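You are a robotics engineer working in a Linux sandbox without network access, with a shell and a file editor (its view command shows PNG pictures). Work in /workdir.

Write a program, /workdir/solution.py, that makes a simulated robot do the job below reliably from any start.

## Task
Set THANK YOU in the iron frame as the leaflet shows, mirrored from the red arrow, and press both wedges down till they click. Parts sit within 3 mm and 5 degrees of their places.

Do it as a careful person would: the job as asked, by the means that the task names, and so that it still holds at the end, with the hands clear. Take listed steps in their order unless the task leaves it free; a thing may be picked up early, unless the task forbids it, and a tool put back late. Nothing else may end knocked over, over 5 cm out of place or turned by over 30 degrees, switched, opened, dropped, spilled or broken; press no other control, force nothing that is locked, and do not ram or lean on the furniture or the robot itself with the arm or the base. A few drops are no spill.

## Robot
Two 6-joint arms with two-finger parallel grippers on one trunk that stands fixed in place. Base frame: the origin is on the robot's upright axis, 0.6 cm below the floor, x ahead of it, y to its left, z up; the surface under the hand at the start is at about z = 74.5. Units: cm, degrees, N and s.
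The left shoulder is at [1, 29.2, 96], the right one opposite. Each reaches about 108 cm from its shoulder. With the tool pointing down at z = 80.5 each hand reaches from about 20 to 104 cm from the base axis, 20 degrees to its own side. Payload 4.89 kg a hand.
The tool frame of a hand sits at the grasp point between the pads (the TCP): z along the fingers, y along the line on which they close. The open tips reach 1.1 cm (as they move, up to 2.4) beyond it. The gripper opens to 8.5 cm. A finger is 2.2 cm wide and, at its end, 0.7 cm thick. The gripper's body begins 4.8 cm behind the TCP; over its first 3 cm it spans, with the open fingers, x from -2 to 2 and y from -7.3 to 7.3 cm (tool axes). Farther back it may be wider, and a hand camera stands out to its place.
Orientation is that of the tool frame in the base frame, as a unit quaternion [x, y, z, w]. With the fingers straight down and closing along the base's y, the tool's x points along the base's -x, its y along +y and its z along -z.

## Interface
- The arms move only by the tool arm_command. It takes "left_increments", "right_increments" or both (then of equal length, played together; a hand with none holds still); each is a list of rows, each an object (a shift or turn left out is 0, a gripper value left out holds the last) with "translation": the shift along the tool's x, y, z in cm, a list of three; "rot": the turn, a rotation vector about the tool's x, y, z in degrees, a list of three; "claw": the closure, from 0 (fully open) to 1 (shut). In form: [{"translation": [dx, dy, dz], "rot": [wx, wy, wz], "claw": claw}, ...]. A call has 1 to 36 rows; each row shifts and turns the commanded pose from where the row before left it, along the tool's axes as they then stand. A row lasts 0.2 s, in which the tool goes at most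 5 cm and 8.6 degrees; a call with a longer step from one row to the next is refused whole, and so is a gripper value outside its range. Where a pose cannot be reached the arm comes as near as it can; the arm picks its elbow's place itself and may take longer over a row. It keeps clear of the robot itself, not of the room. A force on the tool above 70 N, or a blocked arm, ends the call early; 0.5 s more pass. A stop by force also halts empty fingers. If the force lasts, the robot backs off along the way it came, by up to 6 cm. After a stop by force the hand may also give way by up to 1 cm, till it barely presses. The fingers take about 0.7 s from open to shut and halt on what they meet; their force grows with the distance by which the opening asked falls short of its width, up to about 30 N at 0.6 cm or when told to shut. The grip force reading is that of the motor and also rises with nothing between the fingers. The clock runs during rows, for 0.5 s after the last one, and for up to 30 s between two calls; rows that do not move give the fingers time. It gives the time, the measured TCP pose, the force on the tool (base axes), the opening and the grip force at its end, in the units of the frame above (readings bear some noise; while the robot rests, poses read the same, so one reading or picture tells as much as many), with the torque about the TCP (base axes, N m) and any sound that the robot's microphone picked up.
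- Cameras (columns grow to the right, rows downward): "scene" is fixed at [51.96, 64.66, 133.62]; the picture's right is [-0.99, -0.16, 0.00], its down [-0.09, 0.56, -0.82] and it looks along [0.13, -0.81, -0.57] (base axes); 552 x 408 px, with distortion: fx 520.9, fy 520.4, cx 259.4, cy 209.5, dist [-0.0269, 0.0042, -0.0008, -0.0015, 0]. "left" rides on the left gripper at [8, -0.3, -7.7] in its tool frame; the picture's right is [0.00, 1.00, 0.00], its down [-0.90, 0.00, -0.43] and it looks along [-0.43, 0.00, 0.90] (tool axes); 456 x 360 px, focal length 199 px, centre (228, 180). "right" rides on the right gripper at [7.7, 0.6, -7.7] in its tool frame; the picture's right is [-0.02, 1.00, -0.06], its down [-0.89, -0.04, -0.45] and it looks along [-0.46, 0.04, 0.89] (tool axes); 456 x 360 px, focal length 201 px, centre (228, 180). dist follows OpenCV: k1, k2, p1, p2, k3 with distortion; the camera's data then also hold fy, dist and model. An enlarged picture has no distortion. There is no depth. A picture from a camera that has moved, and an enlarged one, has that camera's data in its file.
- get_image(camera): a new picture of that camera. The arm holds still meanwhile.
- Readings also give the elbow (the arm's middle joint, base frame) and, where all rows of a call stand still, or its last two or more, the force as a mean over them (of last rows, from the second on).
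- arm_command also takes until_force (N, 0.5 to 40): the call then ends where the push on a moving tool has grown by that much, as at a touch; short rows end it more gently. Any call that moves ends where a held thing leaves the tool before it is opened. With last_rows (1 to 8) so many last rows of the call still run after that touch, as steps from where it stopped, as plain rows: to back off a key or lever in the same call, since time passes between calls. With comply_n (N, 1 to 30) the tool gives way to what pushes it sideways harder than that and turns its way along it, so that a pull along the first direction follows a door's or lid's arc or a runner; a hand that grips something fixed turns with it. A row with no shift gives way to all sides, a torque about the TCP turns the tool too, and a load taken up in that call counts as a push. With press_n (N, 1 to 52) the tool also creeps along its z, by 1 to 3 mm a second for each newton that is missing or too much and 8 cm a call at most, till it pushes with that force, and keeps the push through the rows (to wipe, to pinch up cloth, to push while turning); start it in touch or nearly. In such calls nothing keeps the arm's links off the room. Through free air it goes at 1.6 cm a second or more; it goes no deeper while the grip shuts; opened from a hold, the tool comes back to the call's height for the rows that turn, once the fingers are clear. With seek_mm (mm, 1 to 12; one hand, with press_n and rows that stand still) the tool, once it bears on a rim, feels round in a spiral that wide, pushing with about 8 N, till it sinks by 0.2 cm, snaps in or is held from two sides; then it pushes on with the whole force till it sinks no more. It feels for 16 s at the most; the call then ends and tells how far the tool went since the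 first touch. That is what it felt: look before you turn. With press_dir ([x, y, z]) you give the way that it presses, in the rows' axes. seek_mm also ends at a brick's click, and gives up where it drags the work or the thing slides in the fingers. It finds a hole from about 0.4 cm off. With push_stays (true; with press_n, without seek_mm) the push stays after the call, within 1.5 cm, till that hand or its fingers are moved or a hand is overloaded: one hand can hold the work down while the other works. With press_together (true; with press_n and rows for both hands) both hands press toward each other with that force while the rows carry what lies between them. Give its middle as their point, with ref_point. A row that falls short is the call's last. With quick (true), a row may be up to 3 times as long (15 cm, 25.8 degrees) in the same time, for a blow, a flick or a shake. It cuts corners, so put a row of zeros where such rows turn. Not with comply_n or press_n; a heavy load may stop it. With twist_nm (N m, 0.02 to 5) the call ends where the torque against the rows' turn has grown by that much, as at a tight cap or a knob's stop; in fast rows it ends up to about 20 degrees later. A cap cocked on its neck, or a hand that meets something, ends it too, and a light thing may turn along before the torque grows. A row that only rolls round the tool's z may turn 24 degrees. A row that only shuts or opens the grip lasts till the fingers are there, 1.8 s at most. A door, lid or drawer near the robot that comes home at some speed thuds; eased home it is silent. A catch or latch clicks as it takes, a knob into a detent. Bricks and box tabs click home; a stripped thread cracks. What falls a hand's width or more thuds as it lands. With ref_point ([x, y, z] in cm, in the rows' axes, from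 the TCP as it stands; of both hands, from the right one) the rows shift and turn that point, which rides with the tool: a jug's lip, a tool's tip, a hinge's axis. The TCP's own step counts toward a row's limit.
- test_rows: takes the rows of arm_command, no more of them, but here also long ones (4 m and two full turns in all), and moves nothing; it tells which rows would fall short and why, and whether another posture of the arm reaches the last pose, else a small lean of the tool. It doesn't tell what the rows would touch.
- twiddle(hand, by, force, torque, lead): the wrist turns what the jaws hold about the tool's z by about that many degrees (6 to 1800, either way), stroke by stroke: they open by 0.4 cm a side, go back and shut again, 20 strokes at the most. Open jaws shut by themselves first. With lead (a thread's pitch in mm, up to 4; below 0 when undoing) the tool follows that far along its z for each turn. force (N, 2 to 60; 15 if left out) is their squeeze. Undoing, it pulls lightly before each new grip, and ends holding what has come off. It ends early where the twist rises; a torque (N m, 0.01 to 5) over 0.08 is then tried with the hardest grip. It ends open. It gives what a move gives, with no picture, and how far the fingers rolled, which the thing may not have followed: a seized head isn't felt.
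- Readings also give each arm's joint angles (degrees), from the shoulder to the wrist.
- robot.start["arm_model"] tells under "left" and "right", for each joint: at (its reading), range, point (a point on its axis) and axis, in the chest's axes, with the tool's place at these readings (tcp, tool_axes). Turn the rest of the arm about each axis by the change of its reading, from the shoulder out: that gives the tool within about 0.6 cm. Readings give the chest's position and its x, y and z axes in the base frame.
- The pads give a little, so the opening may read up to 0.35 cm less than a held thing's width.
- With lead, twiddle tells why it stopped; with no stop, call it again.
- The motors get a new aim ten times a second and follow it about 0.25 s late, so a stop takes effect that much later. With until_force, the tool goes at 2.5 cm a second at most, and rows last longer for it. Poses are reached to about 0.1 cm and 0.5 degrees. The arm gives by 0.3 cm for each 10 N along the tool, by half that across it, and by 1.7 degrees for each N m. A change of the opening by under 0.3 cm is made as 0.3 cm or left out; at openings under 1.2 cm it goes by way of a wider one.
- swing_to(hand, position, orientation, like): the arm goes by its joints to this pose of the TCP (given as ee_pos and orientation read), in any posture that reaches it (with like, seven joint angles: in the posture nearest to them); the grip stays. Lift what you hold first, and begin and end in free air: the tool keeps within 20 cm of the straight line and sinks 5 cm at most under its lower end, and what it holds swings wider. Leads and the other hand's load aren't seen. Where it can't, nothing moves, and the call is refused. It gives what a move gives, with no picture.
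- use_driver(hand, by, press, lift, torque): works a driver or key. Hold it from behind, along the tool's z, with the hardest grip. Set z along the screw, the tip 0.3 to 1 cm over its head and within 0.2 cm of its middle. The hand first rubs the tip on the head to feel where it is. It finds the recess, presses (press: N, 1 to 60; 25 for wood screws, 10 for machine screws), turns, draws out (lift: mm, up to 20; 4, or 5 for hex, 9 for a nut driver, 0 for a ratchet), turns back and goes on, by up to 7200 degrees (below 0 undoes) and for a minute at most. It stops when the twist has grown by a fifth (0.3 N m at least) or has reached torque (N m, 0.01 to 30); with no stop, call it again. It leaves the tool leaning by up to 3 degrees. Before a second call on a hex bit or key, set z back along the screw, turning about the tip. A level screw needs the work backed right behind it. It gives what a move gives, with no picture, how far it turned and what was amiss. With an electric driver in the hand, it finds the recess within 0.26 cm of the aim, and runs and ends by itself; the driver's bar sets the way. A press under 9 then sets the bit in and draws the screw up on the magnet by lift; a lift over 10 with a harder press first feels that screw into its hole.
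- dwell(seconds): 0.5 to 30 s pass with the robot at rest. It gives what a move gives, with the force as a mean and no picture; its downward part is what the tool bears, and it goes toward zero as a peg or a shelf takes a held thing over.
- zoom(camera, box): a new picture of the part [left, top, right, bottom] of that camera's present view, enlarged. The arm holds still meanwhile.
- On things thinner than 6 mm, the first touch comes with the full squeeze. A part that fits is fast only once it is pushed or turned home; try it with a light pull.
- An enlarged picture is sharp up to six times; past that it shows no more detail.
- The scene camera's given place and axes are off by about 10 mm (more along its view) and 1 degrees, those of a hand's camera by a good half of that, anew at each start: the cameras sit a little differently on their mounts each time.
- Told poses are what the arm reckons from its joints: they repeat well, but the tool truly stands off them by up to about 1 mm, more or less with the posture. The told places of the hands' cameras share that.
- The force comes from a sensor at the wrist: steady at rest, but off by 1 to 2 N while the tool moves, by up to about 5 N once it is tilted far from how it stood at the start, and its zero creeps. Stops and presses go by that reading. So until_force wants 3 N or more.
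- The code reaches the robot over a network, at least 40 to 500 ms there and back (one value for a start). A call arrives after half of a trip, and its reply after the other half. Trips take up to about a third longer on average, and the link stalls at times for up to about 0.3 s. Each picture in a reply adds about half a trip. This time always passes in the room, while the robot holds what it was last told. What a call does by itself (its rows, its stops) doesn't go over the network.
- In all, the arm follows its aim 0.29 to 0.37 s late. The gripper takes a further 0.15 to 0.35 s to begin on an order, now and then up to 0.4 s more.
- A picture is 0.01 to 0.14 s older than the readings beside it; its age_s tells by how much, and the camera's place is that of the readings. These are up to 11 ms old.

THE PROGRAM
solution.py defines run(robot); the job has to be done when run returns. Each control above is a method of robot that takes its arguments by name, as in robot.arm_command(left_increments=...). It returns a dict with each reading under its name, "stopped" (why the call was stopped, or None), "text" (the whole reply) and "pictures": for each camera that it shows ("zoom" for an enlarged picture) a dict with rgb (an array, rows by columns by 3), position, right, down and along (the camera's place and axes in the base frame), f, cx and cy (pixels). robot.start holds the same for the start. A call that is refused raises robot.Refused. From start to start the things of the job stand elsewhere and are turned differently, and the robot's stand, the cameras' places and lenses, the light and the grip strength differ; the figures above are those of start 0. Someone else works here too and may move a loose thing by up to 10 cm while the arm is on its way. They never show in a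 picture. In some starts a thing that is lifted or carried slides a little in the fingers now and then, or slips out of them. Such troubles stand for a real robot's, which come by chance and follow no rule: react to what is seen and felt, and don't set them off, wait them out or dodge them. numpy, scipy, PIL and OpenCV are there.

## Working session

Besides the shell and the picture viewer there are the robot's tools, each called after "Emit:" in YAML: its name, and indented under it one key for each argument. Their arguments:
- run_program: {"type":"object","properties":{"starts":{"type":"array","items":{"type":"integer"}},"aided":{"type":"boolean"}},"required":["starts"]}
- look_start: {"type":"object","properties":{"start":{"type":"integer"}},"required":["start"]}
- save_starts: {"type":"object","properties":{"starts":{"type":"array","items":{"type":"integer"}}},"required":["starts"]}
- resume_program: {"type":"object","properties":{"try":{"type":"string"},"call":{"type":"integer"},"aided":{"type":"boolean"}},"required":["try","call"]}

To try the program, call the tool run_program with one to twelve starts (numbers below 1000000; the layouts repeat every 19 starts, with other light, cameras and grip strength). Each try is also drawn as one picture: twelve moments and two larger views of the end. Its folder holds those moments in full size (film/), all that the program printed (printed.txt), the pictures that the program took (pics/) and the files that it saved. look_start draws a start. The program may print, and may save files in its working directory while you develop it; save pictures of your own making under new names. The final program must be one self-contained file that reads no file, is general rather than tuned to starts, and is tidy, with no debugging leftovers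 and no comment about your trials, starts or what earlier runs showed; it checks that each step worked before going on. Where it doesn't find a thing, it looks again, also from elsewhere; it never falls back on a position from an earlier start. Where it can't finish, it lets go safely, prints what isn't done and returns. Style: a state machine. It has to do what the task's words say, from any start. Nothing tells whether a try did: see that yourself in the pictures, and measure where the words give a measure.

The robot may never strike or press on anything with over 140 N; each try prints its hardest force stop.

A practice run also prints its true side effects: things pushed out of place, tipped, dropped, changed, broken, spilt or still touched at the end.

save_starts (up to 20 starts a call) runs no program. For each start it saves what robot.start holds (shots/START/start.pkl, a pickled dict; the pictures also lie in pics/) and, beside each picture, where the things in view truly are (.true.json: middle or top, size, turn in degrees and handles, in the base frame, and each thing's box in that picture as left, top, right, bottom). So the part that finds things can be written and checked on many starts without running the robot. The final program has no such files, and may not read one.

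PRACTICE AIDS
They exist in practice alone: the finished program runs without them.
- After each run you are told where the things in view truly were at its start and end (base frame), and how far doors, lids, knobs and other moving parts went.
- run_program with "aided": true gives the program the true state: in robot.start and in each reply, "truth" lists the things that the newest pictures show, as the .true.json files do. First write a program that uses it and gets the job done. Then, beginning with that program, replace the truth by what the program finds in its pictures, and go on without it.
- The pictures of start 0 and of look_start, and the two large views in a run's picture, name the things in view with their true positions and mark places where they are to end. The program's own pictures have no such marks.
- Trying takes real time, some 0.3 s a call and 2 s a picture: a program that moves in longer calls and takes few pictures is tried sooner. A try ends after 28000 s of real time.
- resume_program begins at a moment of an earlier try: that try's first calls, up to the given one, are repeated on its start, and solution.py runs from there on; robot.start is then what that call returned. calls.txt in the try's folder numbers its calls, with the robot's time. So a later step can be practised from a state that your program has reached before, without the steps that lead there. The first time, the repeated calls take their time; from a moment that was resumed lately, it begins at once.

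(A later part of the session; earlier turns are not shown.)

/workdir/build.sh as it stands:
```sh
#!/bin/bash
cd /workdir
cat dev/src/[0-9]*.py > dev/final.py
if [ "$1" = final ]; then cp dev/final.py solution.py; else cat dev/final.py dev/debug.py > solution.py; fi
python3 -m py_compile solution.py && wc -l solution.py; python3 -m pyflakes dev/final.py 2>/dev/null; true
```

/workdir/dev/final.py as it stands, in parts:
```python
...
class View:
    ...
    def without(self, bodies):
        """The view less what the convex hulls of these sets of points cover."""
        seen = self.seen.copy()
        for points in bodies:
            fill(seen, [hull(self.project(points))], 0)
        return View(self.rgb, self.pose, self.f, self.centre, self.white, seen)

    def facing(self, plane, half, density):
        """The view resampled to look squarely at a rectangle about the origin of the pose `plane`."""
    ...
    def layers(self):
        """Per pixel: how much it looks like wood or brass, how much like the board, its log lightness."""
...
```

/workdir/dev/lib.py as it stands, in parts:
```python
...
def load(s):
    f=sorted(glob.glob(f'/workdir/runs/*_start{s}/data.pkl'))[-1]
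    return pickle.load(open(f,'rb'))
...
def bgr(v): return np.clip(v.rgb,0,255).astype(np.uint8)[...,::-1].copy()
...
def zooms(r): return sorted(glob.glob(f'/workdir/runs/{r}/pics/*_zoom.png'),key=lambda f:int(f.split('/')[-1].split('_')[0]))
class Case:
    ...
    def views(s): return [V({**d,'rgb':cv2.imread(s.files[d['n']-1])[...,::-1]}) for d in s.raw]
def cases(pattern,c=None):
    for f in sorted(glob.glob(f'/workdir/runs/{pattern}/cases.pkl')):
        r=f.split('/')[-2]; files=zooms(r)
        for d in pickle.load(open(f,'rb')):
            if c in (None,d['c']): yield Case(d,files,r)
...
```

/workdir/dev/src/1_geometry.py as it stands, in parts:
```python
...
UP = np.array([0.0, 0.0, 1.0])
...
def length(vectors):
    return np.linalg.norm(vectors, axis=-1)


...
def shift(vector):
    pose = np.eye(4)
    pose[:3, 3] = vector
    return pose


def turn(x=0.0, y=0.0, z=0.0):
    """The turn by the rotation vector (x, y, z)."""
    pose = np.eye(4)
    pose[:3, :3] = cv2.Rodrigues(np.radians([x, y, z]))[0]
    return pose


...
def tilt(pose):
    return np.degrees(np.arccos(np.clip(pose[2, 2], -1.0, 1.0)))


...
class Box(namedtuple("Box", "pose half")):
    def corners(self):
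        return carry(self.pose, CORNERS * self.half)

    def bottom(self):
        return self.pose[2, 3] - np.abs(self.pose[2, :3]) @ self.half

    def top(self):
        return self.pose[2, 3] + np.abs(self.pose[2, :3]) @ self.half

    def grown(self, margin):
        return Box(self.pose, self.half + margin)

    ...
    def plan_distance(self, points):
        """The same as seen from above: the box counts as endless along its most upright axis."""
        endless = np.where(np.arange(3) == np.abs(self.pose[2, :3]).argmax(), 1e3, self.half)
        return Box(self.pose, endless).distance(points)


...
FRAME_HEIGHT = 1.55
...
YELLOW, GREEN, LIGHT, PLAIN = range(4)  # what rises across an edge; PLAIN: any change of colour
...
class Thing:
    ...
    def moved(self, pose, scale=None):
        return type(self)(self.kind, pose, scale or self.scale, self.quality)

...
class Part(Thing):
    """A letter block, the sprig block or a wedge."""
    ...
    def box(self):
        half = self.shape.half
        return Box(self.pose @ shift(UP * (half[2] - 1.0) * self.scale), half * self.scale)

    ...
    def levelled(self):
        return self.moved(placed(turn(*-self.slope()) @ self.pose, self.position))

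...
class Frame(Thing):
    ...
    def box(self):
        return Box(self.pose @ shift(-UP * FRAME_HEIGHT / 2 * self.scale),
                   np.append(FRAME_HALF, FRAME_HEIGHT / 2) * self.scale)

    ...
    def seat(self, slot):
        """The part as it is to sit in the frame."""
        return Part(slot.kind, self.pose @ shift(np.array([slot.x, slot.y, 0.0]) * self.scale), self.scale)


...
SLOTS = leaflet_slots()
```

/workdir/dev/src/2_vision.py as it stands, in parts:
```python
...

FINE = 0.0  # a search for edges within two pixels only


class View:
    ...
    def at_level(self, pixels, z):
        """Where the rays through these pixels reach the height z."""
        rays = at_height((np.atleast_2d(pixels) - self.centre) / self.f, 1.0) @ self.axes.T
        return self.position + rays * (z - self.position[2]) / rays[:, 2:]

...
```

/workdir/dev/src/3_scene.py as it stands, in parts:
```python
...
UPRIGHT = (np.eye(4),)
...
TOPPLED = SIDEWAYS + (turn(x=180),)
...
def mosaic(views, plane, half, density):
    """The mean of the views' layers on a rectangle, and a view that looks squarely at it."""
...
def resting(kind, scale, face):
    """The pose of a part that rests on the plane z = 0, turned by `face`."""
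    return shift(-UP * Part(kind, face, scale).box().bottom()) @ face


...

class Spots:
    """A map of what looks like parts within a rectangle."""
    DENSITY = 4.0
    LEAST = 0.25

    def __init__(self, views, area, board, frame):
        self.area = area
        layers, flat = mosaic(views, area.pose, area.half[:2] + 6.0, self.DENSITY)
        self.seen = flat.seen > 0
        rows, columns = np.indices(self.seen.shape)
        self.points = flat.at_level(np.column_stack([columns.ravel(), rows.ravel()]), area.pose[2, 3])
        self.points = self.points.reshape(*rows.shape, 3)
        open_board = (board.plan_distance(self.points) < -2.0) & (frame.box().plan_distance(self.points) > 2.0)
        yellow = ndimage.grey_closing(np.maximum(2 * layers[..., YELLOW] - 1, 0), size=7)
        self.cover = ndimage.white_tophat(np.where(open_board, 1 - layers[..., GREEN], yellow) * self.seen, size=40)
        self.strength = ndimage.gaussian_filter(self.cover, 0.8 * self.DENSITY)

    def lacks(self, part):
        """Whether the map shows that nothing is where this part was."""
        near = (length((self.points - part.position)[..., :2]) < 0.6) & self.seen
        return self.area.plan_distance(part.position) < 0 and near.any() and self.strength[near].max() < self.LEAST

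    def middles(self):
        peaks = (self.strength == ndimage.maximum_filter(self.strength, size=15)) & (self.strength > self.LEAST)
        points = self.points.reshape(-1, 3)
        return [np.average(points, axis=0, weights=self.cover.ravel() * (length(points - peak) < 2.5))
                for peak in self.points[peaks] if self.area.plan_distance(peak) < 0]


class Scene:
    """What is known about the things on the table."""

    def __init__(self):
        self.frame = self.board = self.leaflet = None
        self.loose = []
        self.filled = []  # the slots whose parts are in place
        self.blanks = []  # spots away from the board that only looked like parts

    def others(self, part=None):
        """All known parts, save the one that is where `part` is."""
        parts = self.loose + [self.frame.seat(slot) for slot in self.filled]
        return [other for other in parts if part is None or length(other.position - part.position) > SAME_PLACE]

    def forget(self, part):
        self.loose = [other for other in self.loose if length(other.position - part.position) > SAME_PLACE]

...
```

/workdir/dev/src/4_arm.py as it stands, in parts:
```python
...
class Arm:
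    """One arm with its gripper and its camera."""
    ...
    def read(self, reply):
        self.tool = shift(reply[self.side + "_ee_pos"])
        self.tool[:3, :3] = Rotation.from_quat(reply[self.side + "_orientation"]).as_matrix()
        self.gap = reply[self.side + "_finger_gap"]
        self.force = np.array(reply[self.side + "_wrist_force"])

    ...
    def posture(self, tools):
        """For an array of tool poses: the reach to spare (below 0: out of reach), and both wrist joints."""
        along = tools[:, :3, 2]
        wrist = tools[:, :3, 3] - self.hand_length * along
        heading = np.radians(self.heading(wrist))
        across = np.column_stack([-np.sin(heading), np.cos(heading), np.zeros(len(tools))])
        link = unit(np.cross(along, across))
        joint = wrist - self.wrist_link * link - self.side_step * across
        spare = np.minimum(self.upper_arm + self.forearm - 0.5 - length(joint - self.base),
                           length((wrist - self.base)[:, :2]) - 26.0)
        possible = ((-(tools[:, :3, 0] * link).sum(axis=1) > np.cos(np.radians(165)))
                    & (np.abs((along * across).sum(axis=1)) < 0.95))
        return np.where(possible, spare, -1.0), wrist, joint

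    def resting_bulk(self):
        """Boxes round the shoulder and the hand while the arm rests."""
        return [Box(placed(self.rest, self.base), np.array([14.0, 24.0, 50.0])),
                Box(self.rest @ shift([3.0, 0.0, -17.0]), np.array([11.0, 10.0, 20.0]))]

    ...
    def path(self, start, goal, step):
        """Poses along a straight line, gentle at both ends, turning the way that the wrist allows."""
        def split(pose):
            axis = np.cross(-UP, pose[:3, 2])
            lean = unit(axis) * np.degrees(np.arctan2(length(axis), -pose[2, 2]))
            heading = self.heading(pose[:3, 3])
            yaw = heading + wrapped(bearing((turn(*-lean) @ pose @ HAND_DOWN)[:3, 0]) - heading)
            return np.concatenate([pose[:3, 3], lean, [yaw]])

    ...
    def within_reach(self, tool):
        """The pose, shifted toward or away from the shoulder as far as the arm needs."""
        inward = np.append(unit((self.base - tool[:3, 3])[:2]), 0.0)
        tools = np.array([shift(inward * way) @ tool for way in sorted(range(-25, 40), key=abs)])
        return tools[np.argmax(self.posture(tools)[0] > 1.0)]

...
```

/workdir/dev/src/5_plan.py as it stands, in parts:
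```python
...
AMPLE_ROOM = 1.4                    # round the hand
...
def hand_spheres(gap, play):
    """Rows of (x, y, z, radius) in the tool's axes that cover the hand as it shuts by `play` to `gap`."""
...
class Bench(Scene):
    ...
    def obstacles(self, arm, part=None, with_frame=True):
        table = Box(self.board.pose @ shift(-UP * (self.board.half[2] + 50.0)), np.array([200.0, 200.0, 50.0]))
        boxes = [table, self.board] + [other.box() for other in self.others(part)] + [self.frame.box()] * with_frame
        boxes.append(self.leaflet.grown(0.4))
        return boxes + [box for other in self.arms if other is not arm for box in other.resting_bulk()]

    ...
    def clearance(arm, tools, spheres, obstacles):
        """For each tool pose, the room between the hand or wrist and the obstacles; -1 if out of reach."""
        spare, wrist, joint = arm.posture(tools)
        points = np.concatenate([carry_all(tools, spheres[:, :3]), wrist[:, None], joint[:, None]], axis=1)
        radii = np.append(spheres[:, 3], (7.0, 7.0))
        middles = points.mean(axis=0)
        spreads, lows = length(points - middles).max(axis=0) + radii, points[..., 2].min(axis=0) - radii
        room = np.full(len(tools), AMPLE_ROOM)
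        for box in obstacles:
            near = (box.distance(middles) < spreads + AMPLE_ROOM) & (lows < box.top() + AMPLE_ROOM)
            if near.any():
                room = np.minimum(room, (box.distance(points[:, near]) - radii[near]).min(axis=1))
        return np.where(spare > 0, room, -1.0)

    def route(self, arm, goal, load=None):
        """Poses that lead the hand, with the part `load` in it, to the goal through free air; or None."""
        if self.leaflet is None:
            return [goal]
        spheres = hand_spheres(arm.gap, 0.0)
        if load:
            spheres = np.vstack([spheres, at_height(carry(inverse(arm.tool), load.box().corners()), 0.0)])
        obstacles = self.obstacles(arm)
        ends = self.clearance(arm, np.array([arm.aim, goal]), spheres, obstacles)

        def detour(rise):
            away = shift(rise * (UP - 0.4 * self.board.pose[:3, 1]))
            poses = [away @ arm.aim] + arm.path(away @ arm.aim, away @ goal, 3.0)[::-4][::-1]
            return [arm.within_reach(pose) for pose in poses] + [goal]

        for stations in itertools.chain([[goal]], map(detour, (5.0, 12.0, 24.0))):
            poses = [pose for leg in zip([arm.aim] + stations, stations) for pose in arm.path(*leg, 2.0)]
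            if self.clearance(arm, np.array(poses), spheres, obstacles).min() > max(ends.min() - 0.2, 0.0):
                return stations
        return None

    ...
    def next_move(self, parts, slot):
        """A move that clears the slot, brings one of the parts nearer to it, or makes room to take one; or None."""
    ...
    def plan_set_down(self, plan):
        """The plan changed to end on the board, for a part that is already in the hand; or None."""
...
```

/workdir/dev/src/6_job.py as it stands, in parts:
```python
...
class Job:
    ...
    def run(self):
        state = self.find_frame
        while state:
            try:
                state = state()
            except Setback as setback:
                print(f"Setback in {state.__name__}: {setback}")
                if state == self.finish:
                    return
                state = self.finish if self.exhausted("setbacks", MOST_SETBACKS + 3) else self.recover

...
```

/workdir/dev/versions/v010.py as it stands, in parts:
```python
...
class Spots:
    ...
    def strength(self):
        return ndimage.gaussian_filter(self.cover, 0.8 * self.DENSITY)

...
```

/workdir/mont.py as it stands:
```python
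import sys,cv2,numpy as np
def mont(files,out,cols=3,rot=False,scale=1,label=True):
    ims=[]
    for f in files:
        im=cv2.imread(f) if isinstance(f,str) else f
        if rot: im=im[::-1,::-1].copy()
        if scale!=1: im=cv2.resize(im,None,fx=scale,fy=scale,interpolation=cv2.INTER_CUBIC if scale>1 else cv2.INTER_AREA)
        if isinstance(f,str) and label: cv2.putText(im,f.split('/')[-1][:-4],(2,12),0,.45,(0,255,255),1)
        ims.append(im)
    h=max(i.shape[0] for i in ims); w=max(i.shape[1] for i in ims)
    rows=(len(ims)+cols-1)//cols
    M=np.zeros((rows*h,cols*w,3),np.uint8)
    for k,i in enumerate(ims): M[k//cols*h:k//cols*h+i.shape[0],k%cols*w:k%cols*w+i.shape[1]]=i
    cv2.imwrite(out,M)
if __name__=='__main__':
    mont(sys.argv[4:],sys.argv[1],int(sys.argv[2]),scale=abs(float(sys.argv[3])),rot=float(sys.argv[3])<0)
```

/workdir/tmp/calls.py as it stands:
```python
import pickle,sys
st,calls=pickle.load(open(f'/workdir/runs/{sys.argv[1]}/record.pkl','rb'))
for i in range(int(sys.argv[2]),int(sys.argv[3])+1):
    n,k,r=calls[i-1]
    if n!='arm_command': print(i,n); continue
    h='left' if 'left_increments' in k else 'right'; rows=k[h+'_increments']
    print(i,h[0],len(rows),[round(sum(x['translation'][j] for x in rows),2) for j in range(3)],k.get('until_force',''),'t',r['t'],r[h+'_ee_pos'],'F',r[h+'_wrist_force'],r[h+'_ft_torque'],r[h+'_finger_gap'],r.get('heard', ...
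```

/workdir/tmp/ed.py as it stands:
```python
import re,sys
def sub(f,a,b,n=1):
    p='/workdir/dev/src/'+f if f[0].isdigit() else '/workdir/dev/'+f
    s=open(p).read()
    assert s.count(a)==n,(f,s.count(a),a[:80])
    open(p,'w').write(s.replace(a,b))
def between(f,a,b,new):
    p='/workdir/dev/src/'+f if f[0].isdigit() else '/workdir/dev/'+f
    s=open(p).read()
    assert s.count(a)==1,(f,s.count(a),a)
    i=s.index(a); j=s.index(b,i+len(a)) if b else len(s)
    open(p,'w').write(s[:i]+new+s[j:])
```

Emit:
resume_program:
  try: "018_start26"
  call: 274

```text
start 26: the program ran to its end; ended at 842 s after 146 calls; force stops 0; side effects: none; picture: runs/019_start26/film.png
truly, at the start (base frame, cm): letter t block middle [73.9, -33.2, 75.1], turned 73.0 degrees; letter h block middle [79.4, 3.8, 75.9], turned 12.0 degrees; letter a block middle [80.2, 33.9, 75.9], turned -17.0 degrees; letter n block middle [53.2, 15.8, 75.6], turned -167.0 degrees; letter k block middle [85.2, -19.3, 75.5], turned 166.0 degrees; letter y block middle [72.2, 29.2, 75.9], turned 130.0 degrees; letter o block middle [60.5, -26.3, 75.9], turned 2.0 degrees; letter u block middle [77.3, 38.9, 75.5], turned -71.0 degrees; sprig block middle [65.1, 28.4, 75.9], turned -175.0 degrees; brass wedge middle [80.8, -3.6, 75.7], turned 141.0 degrees; brass wedge middle [74.4, -26.6, 75.7], turned 172.0 degrees; letter l block middle [77.0, 19.3, 75.8], turned -85.0 degrees; iron type frame middle [69.4, 3.9, 75.5], turned -90.0 degrees; green project board middle [68.9, 3.9, 74.2], turned -90.0 degrees; letter e block middle [69.5, -11.4, 75.8], turned -92.0 degrees
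truly, at the end (base frame, cm): letter t block middle [72.5, -3.9, 76.4], turned -90.0 degrees; letter h block middle [72.5, -1.1, 76.4], turned -90.0 degrees; letter a block middle [72.5, 2.1, 76.4], turned -90.0 degrees; letter n block middle [72.4, 5.5, 76.4], turned 90.0 degrees; letter k block middle [72.4, 8.8, 76.4], turned -90.0 degrees; letter y block middle [66.7, -3.8, 76.4], turned -90.0 degrees; letter o block middle [66.7, -0.6, 76.4], turned 90.0 degrees; letter u block middle [66.7, 2.8, 76.4], turned -90.0 degrees; sprig block middle [66.6, 7.3, 76.4], turned -90.0 degrees; brass wedge middle [66.6, 11.2, 76.3], turned 91.0 degrees; brass wedge middle [72.4, 11.2, 76.3], turned 90.0 degrees
THANK YOU is set, and both wedges have clicked.
```

```bash
cd /workdir && grep -m6 "recognise\|^\[" runs/019_start26/log.txt | cut -c1-130; python3 dev/mkresume.py 018_start29 99
```

```text
[inspect] #0 t=0 pic=0 cpu=1
    recognise 2 L 0.205 0.007 [71.66  7.44 78.74] tilt 0 pic 6
    recognise 2 L 0.205 0.007 [71.66  7.44 78.74] tilt 0 pic 6
    recognise 3 O 0.027 0.188 [71.66  8.23 78.66] tilt 0 pic 7
[pick] #14 t=597 pic=7 cpu=23 O left 2.419 slot [71.66  8.23 78.66] [-0.    0.    2.15] [0. 0. 0.]
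[bring] #21 t=625 pic=8 cpu=23
1844 solution.py
```

Emit:
resume_program:
  try: "018_start29"
  call: 292

```text
start 29: the program crashed; ended at 632 s after 1 calls; force stops 0; side effects: none; picture: runs/020_start29/film.png
truly, at the start (base frame, cm): letter t block middle [51.9, 8.4, 75.1], turned 178.0 degrees; letter h block middle [66.1, 41.1, 75.9], turned -40.0 degrees; letter a block middle [51.0, 15.7, 75.5], turned -11.0 degrees; letter n block middle [65.8, 33.5, 75.9], turned 93.0 degrees; letter k block middle [57.1, -8.5, 75.9], turned 107.0 degrees; letter y block middle [56.2, 3.9, 75.9], turned -40.0 degrees; letter o block middle [83.8, -12.3, 75.9], turned 51.0 degrees; letter u block middle [61.1, 47.4, 75.9], turned -165.0 degrees; sprig block middle [54.6, 38.4, 75.9], turned 6.0 degrees; brass wedge middle [78.9, 2.5, 75.8], turned 158.0 degrees; brass wedge middle [76.7, -14.7, 75.8], turned 93.0 degrees; letter e block middle [69.5, -0.8, 75.9], turned -87.0 degrees; letter l block middle [74.1, 32.3, 76.0], turned -80.0 degrees; iron type frame middle [67.9, 15.4, 75.5], turned -85.0 degrees; green project board middle [67.4, 15.3, 74.3], turned -85.0 degrees; greeting leaflet middle [95.4, 20.2, 87.2], turned -85.0 degrees
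truly, at the end (base frame, cm): letter t block middle [70.4, 8.5, 76.4], turned -87.0 degrees; letter h block middle [70.3, 11.0, 76.4], turned -87.0 degrees; letter a block middle [70.1, 14.0, 76.4], turned -87.0 degrees; letter n block middle [69.9, 17.1, 76.4], turned 93.0 degrees; letter k block middle [69.7, 20.2, 76.4], turned -86.0 degrees; letter y block middle [65.1, 8.3, 76.4], turned -86.0 degrees; letter o block middle [65.0, 12.5, 76.9], turned -88.0 degrees; letter u block middle [61.1, 47.4, 75.9], turned -165.0 degrees; sprig block middle [54.5, 38.4, 75.9], turned 6.0 degrees; brass wedge middle [78.9, 2.5, 75.8], turned 158.0 degrees; brass wedge middle [76.7, -14.7, 75.8], turned 93.0 degrees; iron type frame middle [67.3, 15.2, 75.5], turned -87.0 degrees; green project board middle [67.4, 15.3, 74.3], turned -85.0 degrees; letter e block middle [69.4, -0.8, 75.9], turned -87.0 degrees; letter l block middle [74.1, 32.3, 76.0], turned -80.0 degrees; greeting leaflet middle [95.4, 20.2, 87.2], turned -85.0 degrees
Traceback (most recent call last):
  File "solution.py", line 1858, in run
    try: job.run()
         ~~~~~~~^^
  File "solution.py", line 1281, in run
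    state = state()
  File "solution.py", line 1504, in choose
    self.plan = bench.next_move(parts, slot)
                ~~~~~~~~~~~~~~~^^^^^^^^^^^^^
  File "solution.py", line 1220, in next_move
    if plans := list(filter(None, options)):
                ~~~~^^^^^^^^^^^^^^^^^^^^^^^
  File "solution.py", line 1219, in <genexpr>
    (self.plan_by_edges(part) for part in movers)):
     ~~~~~~~~~~~~~~~~~~^^^^^^
  File "solution.py", line 1229, in plan_by_edges
    plan = self.plan(level, None)
  File "solution.py", line 1185, in plan
    poses, costs = self.stops(part, UPRIGHT + TOPPLED * (tilt(part.pose) > 45.0), grasps)
                                              ~~~~~~~~^~~~~~~~~~~~~~~~~~~~~~~~~~
TypeError: can't multiply sequence by non-int of type 'numpy.bool'
```

```bash
cd /workdir && cat > tmp/e.py <<'E'
exec(open('/workdir/tmp/ed.py').read())
sub('5_plan.py','UPRIGHT + TOPPLED * (tilt(part.pose) > 45.0)','UPRIGHT if tilt(part.pose) < 45.0 else UPRIGHT + TOPPLED')
E
python3 tmp/e.py; grep -n '\] \* \|) \* (' dev/src/*.py | grep -v "np\.\|float" | cut -c1-170; cat > tmp/a.py <<'E'
exec(open('/workdir/dev/lib.py').read())
def bench(run,n):
    st,calls=pickle.load(open(f'/workdir/runs/{run}/record.pkl','rb'))
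    class R: start=st
    B=next(c for c in cases(run) if c.n>=n).S; B.arms=[Arm(R,k) for k in('right','left')]; return B
def play(B,name):
    t0=time.time(); o=[]
    slot=next(s for s in SLOTS if s not in B.filled)
    for n in range(7):
        p=B.next_move([q for q in B.loose if q.kind==slot.kind],slot)
        if p is None: o.append('NONE'); break
        T=p.part.pose@p.grasp; lean=np.degrees(np.arccos(min(1,-T[2,2]))); B.forget(p.part)
        o.append(f"{p.part.kind[:2]}{'' if p.slot else '*'}:{p.arm.side[0]}{p.cost:.1f}/{lean:.0f}->t{tilt(p.goal):.0f}")
        if p.slot: break
        q=p.part.moved(p.goal).levelled(); B.loose.append(q.moved(shift(UP*(B.board.top()-q.box().bottom()))@q.pose))
    print(name,' '.join(o),round(time.time()-t0)); return p
play(bench('018_start29',99),'29'); play(bench('018_start36',130),'36')
for k,face in ((0,turn(x=180)),(8,turn(y=90)),(8,turn(x=90)),(6,turn(x=-90))):
    B=bench('018_start29',99); B.filled=SLOTS[:k]; kind=SLOTS[k].kind; B.loose=[p for p in B.loose if p.kind not in (kind,'O')]
    P=B.frame.pose@shift([5,-11,-FRAME_HEIGHT*B.frame.scale])@turn(z=25)@resting(kind,B.frame.scale,face)
    B.loose.append(Part(kind,P,B.frame.scale)); p=play(B,kind)
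q=B.plan_set_down(p._replace(grasp=turn(x=30)@p.grasp)); print(q and tilt(q.goal))
E
python3 tmp/a.py; python3 dev/mkresume.py 018_start29 99
```

```text
dev/src/1_geometry.py:229:        return points, pixels, along[:, ::-1] * (-1, 1), facing
dev/src/1_geometry.py:288:        crease = ahead & behind & (facing.min(axis=1) > 0.15) & ((faces[:, 0] * faces[:, 1]).sum(axis=1) < 0.7)
dev/src/2_vision.py:70:        lines = self.project(points)[:, None] + normals[:, None] * steps[:, None]
dev/src/2_vision.py:79:        contrast = contrast * seen[:, 4:] * seen[:, :-4]
dev/src/4_arm.py:172:            self.command([placed(error @ self.aim, self.aim[:3, 3] + miss)] * 2)
dev/src/4_arm.py:182:        self.command([self.aim] * 2, press_n=force, seek_mm=3, press_dir=(-self.aim[2, :3]).round(4).tolist())
dev/src/4_arm.py:187:        if stopped := self.command([shift((self.force - UP * force) * GIVE) @ self.aim] * 6):
dev/src/5_plan.py:63:        boxes = [table, self.board] + [other.box() for other in self.others(part)] + [self.frame.box()] * with_frame
dev/src/6_job.py:99:            parts = bench.loose + [guess.seat(slot) for slot in bench.filled] + [self.held()] * self.holding
dev/src/6_job.py:120:            guess = part.moved(placed(turn(*tool[:3, 1] * pitch) @ part.pose, part.position + tool[:3, :3] @ (x, 0.0, z)))
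dev/src/6_job.py:457:            arm.command([arm.aim] * 4)
29 O*:l7.2/0->t24 O:l2.8/0->t0 4
36 we*:r3.6/0->t158 we:r3.5/0->t0 11
T T*:l23.6/45->t90 T*:l13.2/60->t0 T:l2.3/0->t0 2
sprig sp*:r13.9/45->t0 sp:l2.7/0->t0 1
sprig sp*:l13.4/60->t0 sp:l2.7/0->t0 1
O O*:l15.5/30->t0 O:l2.6/0->t0 1
30.000000006221665
1844 solution.py
```

Emit:
resume_program:
  try: "018_start29"
  call: 292

```text
start 29: the program ran to its end; ended at 1457 s after 323 calls; force stops 0; side effects: none; picture: runs/021_start29/film.png
truly, at the start (base frame, cm): letter t block middle [51.9, 8.4, 75.1], turned 178.0 degrees; letter h block middle [66.1, 41.1, 75.9], turned -40.0 degrees; letter a block middle [51.0, 15.7, 75.5], turned -11.0 degrees; letter n block middle [65.8, 33.5, 75.9], turned 93.0 degrees; letter k block middle [57.1, -8.5, 75.9], turned 107.0 degrees; letter y block middle [56.2, 3.9, 75.9], turned -40.0 degrees; letter o block middle [83.8, -12.3, 75.9], turned 51.0 degrees; letter u block middle [61.1, 47.4, 75.9], turned -165.0 degrees; sprig block middle [54.6, 38.4, 75.9], turned 6.0 degrees; brass wedge middle [78.9, 2.5, 75.8], turned 158.0 degrees; brass wedge middle [76.7, -14.7, 75.8], turned 93.0 degrees; letter e block middle [69.5, -0.8, 75.9], turned -87.0 degrees; letter l block middle [74.1, 32.3, 76.0], turned -80.0 degrees; iron type frame middle [67.9, 15.4, 75.5], turned -85.0 degrees; green project board middle [67.4, 15.3, 74.3], turned -85.0 degrees; greeting leaflet middle [95.4, 20.2, 87.2], turned -85.0 degrees
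truly, at the end (base frame, cm): letter t block middle [70.4, 8.5, 76.4], turned -87.0 degrees; letter h block middle [70.2, 11.0, 76.4], turned -87.0 degrees; letter a block middle [70.0, 13.9, 76.4], turned -87.0 degrees; letter n block middle [69.8, 17.1, 76.4], turned 92.0 degrees; letter k block middle [69.7, 20.1, 76.4], turned -87.0 degrees; letter y block middle [65.0, 8.3, 76.4], turned -86.0 degrees; letter o block middle [64.8, 11.2, 76.4], turned -87.0 degrees; letter u block middle [64.6, 14.3, 76.4], turned -87.0 degrees; sprig block middle [64.4, 18.4, 76.4], turned -86.0 degrees; brass wedge middle [69.6, 22.4, 76.3], turned 93.0 degrees; brass wedge middle [64.2, 22.1, 76.3], turned -87.0 degrees
Setback in pick: the fingers did not get hold of the O
Setback in pick: the O does not lie as it did
Setback in pick: the wedge does not lie as it did
THANK YOU is set, and both wedges have clicked.
```

```bash
cd /workdir && grep -v "mismatch measure" runs/021_start29/log.txt | sed -n 1,34p | cut -c1-130; python3 tmp/calls.py 021_start29 3 7;  grep -A8 "the wedge does not lie" runs/021_start29/log.txt | cut -c1-130; python3 dev/mkresume.py 018_start36 130
```

```text
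    seated O False [-1.19  0.26  0.47] [23.8  -0.41 -1.55]
[pick] #0 t=0 pic=0 cpu=4 O left 7.238 STOP [64.98 12.52 76.74] [0.  1.1 2.5] [23.8   0.08 -0.  ]
    mismatch rate O 0.033 q 0.905 pic 1 in frame [ 2.56 -2.41  0.53]
    feel False way 2.63 went 2.63 F [0.4 0.3 0.3] 
PRINT Setback in pick: the fingers did not get hold of the O
[recover] #5 t=647 pic=1 cpu=4
    frame q 0.992 moved [ 0.02 -0.05  0.03] -0.308 pic 3
[inspect] #17 t=669 pic=5 cpu=4
    frame q 0.913 moved [ 0.   -0.   -0.01] 0.004 pic 7
    mismatch rate T 0.141 q 0.770 pic 7 in frame [ 6.86  2.65 -0.03]
    mismatch rate T 0.085 q 0.770 pic 7 in frame [ 6.86  2.65 -0.03]
    seated T True [ 0.03 -0.04 -0.03] [ 0.    0.   -0.13]
    mismatch rate H 0.141 q 0.762 pic 7 in frame [ 4.32  2.64 -0.05]
    mismatch rate H 0.104 q 0.762 pic 7 in frame [ 4.32  2.64 -0.05]
    seated H True [ 0.07 -0.05 -0.05] [ 0.    0.   -0.05]
    mismatch rate A 0.104 q 0.792 pic 7 in frame [ 1.37  2.66 -0.06]
    mismatch rate A 0.110 q 0.792 pic 7 in frame [ 1.37  2.66 -0.06]
    seated A True [ 0.09 -0.03 -0.06] [0.   0.   0.13]
    mismatch rate N 0.094 q 0.758 pic 7 in frame [-1.78  2.64 -0.07]
    mismatch rate N 0.135 q 0.758 pic 7 in frame [-1.78  2.64 -0.07]
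    seated N True [ 0.09 -0.05 -0.07] [ 0.    0.   -0.87]
    mismatch rate K 0.089 q 0.740 pic 7 in frame [-4.91  2.63 -0.04]
    mismatch rate K 0.126 q 0.740 pic 7 in frame [-4.91  2.63 -0.04]
    seated K True [-0.07 -0.06 -0.04] [0.   0.   0.93]
    mismatch rate Y 0.143 q 0.875 pic 7 in frame [ 6.74 -2.7  -0.05]
    mismatch rate Y 0.058 q 0.875 pic 7 in frame [ 6.74 -2.7  -0.05]
    seated Y True [ 0.01 -0.01 -0.05] [0.   0.   0.45]
[search] #21 t=676 pic=7 cpu=5
    recognise 2 wedge 0.428 0.012 [42.66 39.02 75.09] tilt 180 pic 11
    recognise 2 O 0.402 0.003 [40.26 42.67 75.68] tilt 90 pic 11
    recognise 3 O 0.418 0.001 [40.93 41.43 75.73] tilt 90 pic 12
    recognise 4 O 0.368 0.001 [42.16 38.06 75.73] tilt 90 pic 13
    recognise 5 O 0.427 0.063 [42.22 38.14 75.73] tilt 90 pic 14
    recognise 2 wedge 0.402 0.025 [41.98 46.2  74.9 ] tilt 90 pic 16
3 l 4 [-0.02, 0.08, 1.84]  t 641.9 [65.05, 12.5, 82.17] F [0.4, 0.5, 0.1] [-0.07, 0.07, -0.01] 4.32  
4 l 11 [0.0, 0.0, 2.63] 5.0 t 645.0 [64.99, 12.43, 79.54] F [0.4, 0.3, 0.3] [-0.03, 0.06, 0.0] 4.32  
5 l 1 [0.0, 0.0, 0.0]  t 647.0 [65.43, 12.39, 80.65] F [6.3, -0.3, 22.3] [-0.02, -0.07, 0.09] 0.0  
6 l 1 [0.0, 0.0, 0.0]  t 649.5 [65.46, 12.37, 80.74] F [0.5, 0.5, -0.2] [-0.06, 0.08, -0.03] 0.49  
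7 l 5 [0.0, 0.0, -2.0]  t 651.3 [65.01, 12.47, 81.53] F [0.2, 0.3, -0.5] [-0.04, 0.05, -0.03] 0.49  
PRINT Setback in pick: the wedge does not lie as it did
[recover] #260 t=1309 pic=97 cpu=131
    frame q 0.983 moved [ 0.01 -0.01 -0.  ] -0.150 pic 99
    recognise 2 wedge 0.122 0.131 [ 76.78 -14.66  75.72] tilt 0 pic 103
    recognise 3 wedge 0.173 0.126 [ 76.77 -14.66  75.72] tilt 0 pic 104
    recognise 4 wedge 0.147 0.136 [ 76.76 -14.66  75.74] tilt 0 pic 105
    recognise 5 wedge 0.153 0.112 [ 76.76 -14.67  75.72] tilt 0 pic 106
[pick] #283 t=1368 pic=106 cpu=141 wedge right 4.055 slot [ 76.76 -14.67  75.72] [-0.55  0.    2.19] [  -0.   -0. -180.]
    mismatch rate wedge 0.072 q 0.711 pic 107 in frame [30.33  7.94 -0.56]
1844 solution.py
```

Emit:
resume_program:
  try: "018_start36"
  call: 394

```text
start 36: the program ran to its end; ended at 951 s after 66 calls; force stops 0; side effects: none; picture: runs/022_start36/film.png
truly, at the start (base frame, cm): letter t block middle [67.0, -43.7, 76.7], turned -49.0 degrees; letter h block middle [58.8, -24.7, 76.7], turned -21.0 degrees; letter a block middle [56.8, -18.6, 76.7], turned 19.0 degrees; letter n block middle [72.8, 20.7, 75.9], turned 114.0 degrees; letter k block middle [83.4, -6.3, 76.7], turned -140.0 degrees; letter y block middle [73.5, -38.2, 76.7], turned -81.0 degrees; letter o block middle [84.6, 0.4, 76.7], turned -68.0 degrees; letter u block middle [81.4, 10.5, 76.7], turned -43.0 degrees; sprig block middle [62.4, 16.2, 76.7], turned -159.0 degrees; brass wedge middle [80.1, -41.3, 76.6], turned 4.0 degrees; brass wedge middle [52.8, -46.0, 76.6], turned 84.0 degrees; letter e block middle [68.0, -31.5, 76.6], turned -100.0 degrees; letter l block middle [79.9, -1.7, 76.6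], turned -93.0 degrees; iron type frame middle [70.1, -16.0, 76.3], turned -98.0 degrees; green project board middle [69.6, -16.0, 75.1], turned -98.0 degrees
truly, at the end (base frame, cm): letter t block middle [71.9, -23.9, 77.2], turned -98.0 degrees; letter h block middle [72.4, -21.1, 77.2], turned -98.0 degrees; letter a block middle [72.8, -18.0, 77.2], turned -98.0 degrees; letter n block middle [73.3, -14.6, 77.2], turned 82.0 degrees; letter k block middle [73.7, -11.4, 77.2], turned -98.0 degrees; letter y block middle [66.1, -23.0, 77.2], turned -98.0 degrees; letter o block middle [66.5, -19.8, 77.2], turned -98.0 degrees; letter u block middle [67.1, -16.5, 77.2], turned -98.0 degrees; sprig block middle [67.6, -12.0, 77.2], turned -98.0 degrees; brass wedge middle [74.0, -8.8, 77.1], turned -98.0 degrees; brass wedge middle [58.8, -12.3, 77.2], turned -95.0 degrees; iron type frame middle [70.1, -16.1, 76.3], turned -98.0 degrees; green project board middle [69.6, -16.0, 75.1], turned -98.0 degrees; letter l block middle [80.0, -1.7, 76.6], turned -93.0 degrees; letter e block middle [68.0, -31.5, 76.6], turned -100.0 degrees; greeting leaflet middle [96.6, -24.3, 88.0], turned -98.0 degrees
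Setback in pick: the right hand has no clear way
Setback in recover: there is no place to look from
Setback in recover: there is no place to look from
Setback in recover: there is no place to look from
Setback in recover: there is no place to look from
Setback in recover: there is no place to look from
Setback in recover: there is no place to look from
Setback in recover: there is no place to look from
Setback in recover: there is no place to look from
Setback in recover: there is no place to look from
Setback in recover: there is no place to look from
Setback in recover: there is no place to look from
Setback in recover: there is no place to look from
Not done: the wedge is not in its place
Setback in finish: the right hand has no clear way
```

```bash
cd /workdir && grep "^\[\|PRINT" runs/022_start36/log.txt | sed -n 1,13p | cut -c1-130; python3 tmp/calls.py 022_start36 60 65; cat > tmp/a.py <<'E'
exec(open('/workdir/dev/lib.py').read())
run='022_start36'
st,calls=pickle.load(open(f'/workdir/runs/{run}/record.pkl','rb'))
class R: start=st
arms=[Arm(R,k) for k in('right','left')]
C=list(cases(run))[-1]
B=C.S; B.arms=arms
last=[r for n,k,r in calls if n=='arm_command'][-1]
a=arms[0]; a.read(last); a.aim=a.tool; print(a.tool, last['right_joint angles'])
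sph=hand_spheres(a.gap,0.); obs=B.obstacles(a); goal=a.rest
for rise in (0.0, 5.0, 12.0):
    away = shift(rise * (UP - 0.4 * B.board.pose[:3, 1]))
    stations = [a.within_reach(p) for p in [away @ a.aim] + a.path(away @ a.aim, away @ goal, 3.0)[::-4][::-1] if rise]+[goal]
    poses = np.array([a.aim]+[pose for leg in zip([a.aim] + stations, stations) for pose in a.path(*leg, 2.0)])
    print(rise,B.clearance(a,poses,sph,obs)[:24]); print(a.posture(poses)[0][:24].round(0))
E
python3 tmp/a.py
```

```text
[inspect] #0 t=0 pic=0 cpu=1
[pick] #4 t=821 pic=2 cpu=9 wedge right 3.633 STOP [74.04 -8.91 77.86] [-0.69  0.78 -1.97] [   0.   -173.16   32.72]
[set_down] #10 t=841 pic=3 cpu=9
[inspect] #17 t=859 pic=4 cpu=10
[pick] #21 t=866 pic=6 cpu=13 wedge right 3.492 slot [ 80.11 -41.35  76.54] [-0.55  0.    2.16] [0. 0. 0.]
[bring] #27 t=880 pic=7 cpu=13
[insert] #30 t=884 pic=9 cpu=13
[check_seat] #42 t=903 pic=10 cpu=13
[press] #43 t=903 pic=11 cpu=13
[pick] #49 t=914 pic=12 cpu=15 wedge right 22.468 STOP [ 59.46 -12.54  77.34] [ 0.    2.23 -1.29] [ 90.73 -90.73  52.38]
[set_down] #55 t=928 pic=13 cpu=15
[pick] #62 t=946 pic=14 cpu=17 wedge right 13.610 STOP [ 59.46 -12.54  77.33] [0.   1.82 1.82] [ 35.18  35.18 -84.92]
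PRINT Setback in pick: the right hand has no clear way
60 r 11 [0.79, 0.01, 0.77] 4.0 t 942.7 [61.46, -12.7, 78.99] F [-0.2, -0.6, 1.8] [-0.03, -0.17, 0.0] 1.91  stopped in row 10 
61 r 1 [0.0, 0.0, 0.0]  t 944.3 [61.46, -12.69, 78.99] F [0.0, -0.5, 1.3] [-0.06, -0.17, 0.01] 2.9  
62 r 5 [0.0, 0.0, -4.5]  t 946.1 [64.68, -13.15, 82.12] F [-0.3, 0.0, 0.4] [-0.12, -0.1, 0.04] 2.9  
63 r 1 [0.0, 0.0, 0.0]  t 948.1 [64.67, -13.15, 82.12] F [-0.2, 0.2, 0.4] [-0.14, -0.09, 0.06] 2.9  
64 r 4 [0.0, 0.0, -2.0]  t 949.8 [66.06, -13.4, 83.46] F [0.1, 0.0, 1.1] [-0.12, -0.14, 0.03] 2.9  
65 r 4 [-1.52, -0.03, -1.47]  t 951.3 [66.09, -13.41, 85.62] F [0.1, -0.2, 0.4] [-0.07, -0.07, 0.01] 2.9  
[[  0.69  -0.13  -0.71  66.09]
 [ -0.08  -0.99   0.1  -13.41]
 [ -0.72  -0.01  -0.7   85.62]
 [  0.     0.     0.     1.  ]] [9.2, 56.5, 0.0, 48.3, 60.2, 77.5, -168.7]
0.0 [-1.  -1.   1.4  1.4  1.4  1.4  1.4  1.4  1.4  1.4  1.4  1.4  1.4  1.4  1.4  1.4  1.4  1.4  1.4  1.4  1.4  1.4  1.4  1.4]
[-1. -1.  9. 11. 12. 14. 15. 16. 18. 19. 20. 22. 23. 24. 25. 27. 28. 29. 29. 27. 26. 24. 23. 22.]
5.0 [-1.  -1.  -1.  -1.  -1.  -1.   1.4  1.4  1.4  1.4  1.4  1.4  1.4  1.4  1.4  1.4  1.4  1.4  1.4  1.4  1.4  1.4  1.4  1.4]
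[-1. -1. -1. -1. -1. -1.  9. 10. 10. 12. 13. 14. 15. 16. 17. 18. 20. 20. 21. 22. 23. 24. 25. 25.]
12.0 [-1.  -1.  -1.  -1.  -1.  -1.  -1.  -1.  -1.  -1.   1.4  1.4  1.4  1.4  1.4  1.4  1.4  1.4  1.4  1.4  1.4  1.4  1.4  1.4]
[-1. -1. -1. -1. -1. -1. -1. -1. -1. -1.  9. 10. 10. 12. 13. 14. 15. 15. 16. 18. 19. 19. 20. 21.]
```

```bash
cd /workdir && cat > tmp/e.py <<'E'
exec(open('/workdir/tmp/ed.py').read())
between('4_arm.py','''        spare = np.minimum(self.upper_arm''','''    def resting_bulk''','''        roll = np.degrees(np.arccos(np.clip(-(tools[:, :3, 0] * link).sum(axis=1), -1.0, 1.0)))
        spare = np.min([self.upper_arm + self.forearm - 0.5 - length(joint - self.base),
                        length((wrist - self.base)[:, :2]) - 26.0,
                        (167.0 - roll) / 2,
                        50.0 * (0.95 - np.abs((along * across).sum(axis=1)))], axis=0)
        return spare, wrist, joint

''')
sub('5_plan.py','''the obstacles; -1 if out of reach."""''','''the obstacles; none if out of reach."""''')
sub('5_plan.py','''        room = np.full(len(tools), AMPLE_ROOM)''','''        room = np.where(spare > 0, AMPLE_ROOM, 0.0)''')
sub('5_plan.py','''        return np.where(spare > 0, room, -1.0)''','''        return room''')
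sub('5_plan.py','''        obstacles = self.obstacles(arm)
        ends = self.clearance(arm, np.array([arm.aim, goal]), spheres, obstacles)
''','')
between('5_plan.py','''            if self.clearance(arm, np.array(poses), spheres''','''                return stations''','''            rooms = self.clearance(arm, np.array([arm.aim] + poses), spheres, self.obstacles(arm))
            least = min(rooms[0], rooms[-1]) - 0.2
            if rooms.min() > least and rooms[np.argmax(rooms > 0):].min() > 0:
''')
sub('5_plan.py','''        """Poses that lead the hand, with the part `load` in it, to the goal through free air; or None."""''',
'''        """Poses that lead the hand, with the part `load` in it, into free air and on to the goal; or None."""''')
E
python3 tmp/e.py; cat >> tmp/a.py <<'E'
print(len(B.route(a,a.rest)))
ims=[]
for C in cases('021_start29','stock'):
    B=C.S; area=Box(*C.area); P=B.frame.seat(SLOTS[6]).position
    if area.plan_distance(P)>0: continue
    covers=[p.box().grown(.4).corners() for p in B.others()]
    sp=Spots([v.without(covers) for v in C.views],area,B.board,B.frame)
    near=length((sp.points-P)[...,:2])<3.5
    print(C.n,C.by,sp.strength[near].max(),sp.middles())
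    if len(ims)<3: ims+=[cv2.resize(bgr(C.views[0]),(450,450)),cv2.resize(cv2.cvtColor(np.uint8(np.clip(sp.cover,0,1)*200+55*sp.seen),cv2.COLOR_GRAY2BGR),(450,450))]
cv2.imwrite('/workdir/tmp/m.png',np.hstack(ims[:2]))
E
python3 tmp/a.py | tail -7 | cut -c1-200; grep "recognise . O 0.[01]\|^\[\|PRINT" runs/021_start29/log.txt | sed -n 5,14p | cut -c1-120
```

```text
[-1. -1. -1. -1. -1.  1.  3.  4.  6.  9. 12. 14. 15. 16. 17. 18. 20. 20. 21. 22. 23. 24. 25. 25.]
12.0 [0.  0.  0.  0.  0.  0.  0.  0.  0.  1.4 1.4 1.4 1.4 1.4 1.4 1.4 1.4 1.4 1.4 1.4 1.4 1.4 1.4 1.4]
[-1. -1. -1. -1. -1. -1. -1. -1. -0.  1.  3.  4.  6.  9. 12. 14. 15. 15. 16. 18. 19. 19. 20. 21.]
1
5 recover 0.1712308 [array([77.78, 10.83, 76.01]), array([76.49, 15.84, 76.01]), array([67.3 ,  0.9 , 76.01]), array([57.27, 14.69, 76.01]), array([57.59,  2.91, 76.01])]
26 search 0.009560544 [array([68.09,  2.37, 76.01]), array([56.59, 31.18, 76.01]), array([56.47, 24.36, 76.01]), array([57.34, 10.39, 76.01]), array([51.37,  6.48, 76.01]), array([46.49,  0.08, 76.01]
71 recover 0.00058586267 [array([74.32, -2.6 , 76.01]), array([ 74.52, -11.12,  76.01]), array([65.24, -2.39, 76.01]), array([58.97,  1.68, 76.01]), array([58.48, -6.32, 76.01])]
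[search] #21 t=676 pic=7 cpu=5
    recognise 2 O 0.069 0.082 [64.63 12.45 76.7 ] tilt 20 pic 64
[pick] #137 t=1077 pic=64 cpu=126 O left 3.403 STOP [64.63 12.45 76.7 ] [-0.    0.75  2.05] [   0.02   31.39 -177.24]
[set_down] #143 t=1096 pic=65 cpu=126
[pick] #150 t=1112 pic=66 cpu=127 O left 3.895 slot [61.33 -1.   76.29] [ 0.   -0.    2.18] [  -0.   -0. -180.]
PRINT Setback in pick: the O does not lie as it did
[recover] #152 t=1114 pic=67 cpu=127
    recognise 2 O 0.063 0.099 [61.34 -1.16 75.74] tilt 0 pic 73
[pick] #165 t=1138 pic=73 cpu=129 O left 2.808 slot [61.34 -1.16 75.74] [-0.    0.    2.18] [0. 0. 0.]
[bring] #171 t=1153 pic=74 cpu=129
```

View /workdir/tmp/m.png

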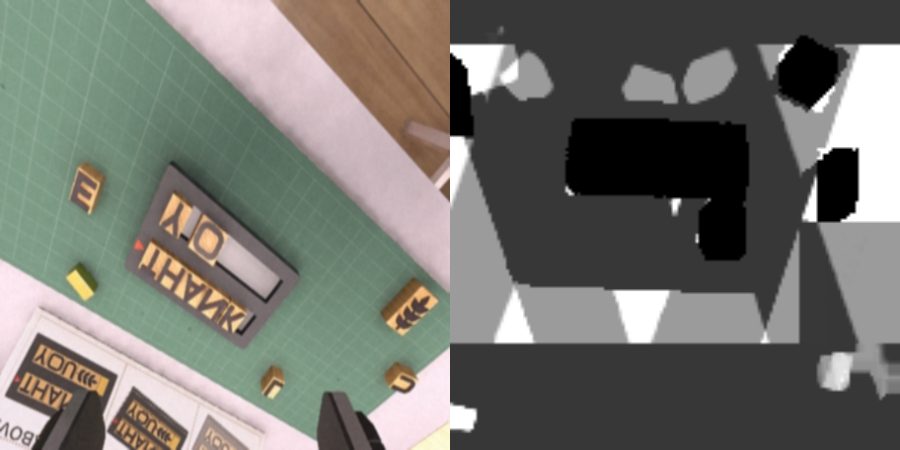

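```bash
cd /workdir && ls runs/021_start29/pics | grep png | head -12 | tr '\n' ' '; cat > tmp/a.py <<'E'
exec(open('/workdir/dev/lib.py').read())
C=next(cases('021_start29','stock'))
B=C.S; area=Box(*C.area); print(area.pose[:3,3],[v['n'] for v in C.raw],[v.white for v in C.views],[v.rgb.shape for v in C.views],[v.rgb.max() for v in C.views])
ims=[]
for v in C.views:
    f=v.facing(area.pose,area.half[:2]+6,8.)
    ims+=[bgr(f)*f.seen[...,None],np.uint8(f.layers[...,[0,1,0]]*255)]
cv2.imwrite('/workdir/tmp/m.png',np.hstack(ims))
E
python3 tmp/a.py
```

```text
336_zoom.png 339_zoom.png 348_zoom.png 350_zoom.png 353_zoom.png 355_zoom.png 357_zoom.png 359_zoom.png 361_zoom.png 363_zoom.png 365_zoom.png 367_zoom.png [64.98 12.52 76.01] [4, 5] [array([1.06, 0.97, 0.98], dtype=float32), array([1.06, 0.97, 0.98], dtype=float32)] [(360, 456, 3), (360, 456, 3)] [np.float32(254.6336), np.float32(254.99883)]
```

View /workdir/tmp/m.png

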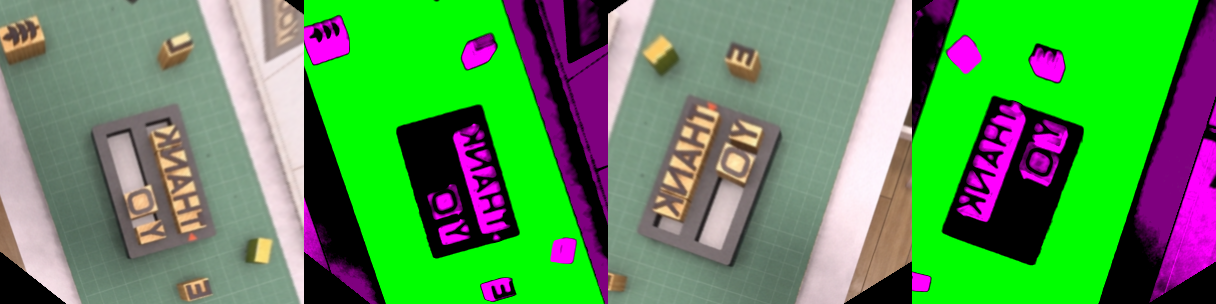

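```bash
cd /workdir && cat > tmp/a.py <<'E'
exec(open('/workdir/dev/lib.py').read())
for d in sorted(glob.glob('/workdir/runs/01[478]_start*')):
    run=d.split('/')[-1]
    st,calls=pickle.load(open(d+'/record.pkl','rb'))
    nz=sum(n=='zoom' for n,k,r in calls)
    if nz!=len(zooms(run)): print(run,'pics',nz,len(zooms(run))); continue
    o=[]
    for C in cases(run,'stock'):
        B=C.S; area=Box(*C.area)
        if area.plan_distance(B.frame.position)>3: continue
        covers=[p.box().grown(.4).corners() for p in B.others()]
        sp=Spots([v.without(covers) for v in C.views],area,B.board,B.frame)
        o.append('%s %.2f'%(C.by[:2],sp.strength[B.frame.box().plan_distance(sp.points)<0].max()))
    print(run,*o)
E
python3 tmp/a.py
```

```text
014_start0 su 0.02 re 0.00
014_start1 su 0.00
014_start10 su 0.03
014_start2 su 0.00
014_start3 su 0.00
014_start5 su 0.00
014_start6 su 0.00
014_start8 su 0.00
017_start11 su 0.00
017_start13 su 0.00 re 0.91 re 0.68
017_start14 su 0.00
017_start15 su 0.00
017_start16 su 0.00 re 0.00
017_start17 su 0.01
017_start18 su 0.00 re 0.64
017_start5 su 0.00 re 0.00
018_start26 su 0.04 re 0.01 se 0.00 se 0.01 se 0.02 se 0.00
018_start28 su 0.01 re 0.04 re 0.63 re 0.62 re 0.03
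018_start29 su 0.00 re 0.66 re 0.47 re 0.22 se 0.24 se 0.91 re 0.36 re 0.48 re 0.46 re 0.42 re 0.40 re 0.48 re 0.48
018_start30 su 0.00 re 0.83 re 0.83
018_start33 su 0.00 re 0.58 re 0.00 re 0.79 re 0.00
018_start36 su 0.01 re 0.88 re 0.88 re 0.41 re 0.46 re 0.47 re 0.47 re 0.46
```

```bash
cd /workdir && cat > tmp/e.py <<'E'
exec(open('/workdir/tmp/ed.py').read())
between('3_scene.py','''class Spots:''','''class Scene:''','''class Spots:
    """A map of what looks like parts within a rectangle."""
    DENSITY = 4.0

    def __init__(self, views, area, board, frame):
        self.area = area
        layers, flat = mosaic(views, area.pose, area.half[:2] + 6.0, self.DENSITY)
        self.seen = flat.seen > 0
        rows, columns = np.indices(self.seen.shape)
        self.points = flat.at_level(np.column_stack([columns.ravel(), rows.ravel()]), area.pose[2, 3])
        self.points = self.points.reshape(*rows.shape, 3)
        by_frame = frame.box().plan_distance(self.points) < 2.0
        open_board = (board.plan_distance(self.points) < -2.0) & ~by_frame
        yellow = ndimage.grey_closing(np.maximum(2 * layers[..., YELLOW] - 1, 0), size=7)
        self.cover = ndimage.white_tophat(np.where(open_board, 1 - layers[..., GREEN], yellow) * self.seen, size=40)
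        self.strength = ndimage.gaussian_filter(self.cover, 0.8 * self.DENSITY)
        self.taken = self.strength > np.where(by_frame, 0.1, 0.25)

    def lacks(self, part):
        """Whether the map shows that nothing is where this part was."""
        near = (length((self.points - part.position)[..., :2]) < 0.6) & self.seen
        return self.area.plan_distance(part.position) < 0 and near.any() and not self.taken[near].any()

    def middles(self):
        peaks = (self.strength == ndimage.maximum_filter(self.strength, size=15)) & self.taken
        points = self.points.reshape(-1, 3)
        return [np.average(points, axis=0, weights=self.cover.ravel() * (length(points - peak) < 2.5))
                for peak in self.points[peaks] if self.area.plan_distance(peak) < 0]


''')
sub('6_job.py','''            except Setback as setback:
''','''            except (Setback, *UNUSABLE_PICTURE) as setback:
''')
sub('2_vision.py','''FINE = 0.0  # a search for edges within two pixels only
''','''FINE = 0.0  # a search for edges within two pixels only
UNUSABLE_PICTURE = (ValueError, IndexError, ArithmeticError, cv2.error)  # what a fit to an empty view may raise
''')
E
python3 tmp/e.py; python3 dev/mkresume.py 018_start36 130
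```

```text
1847 solution.py
```

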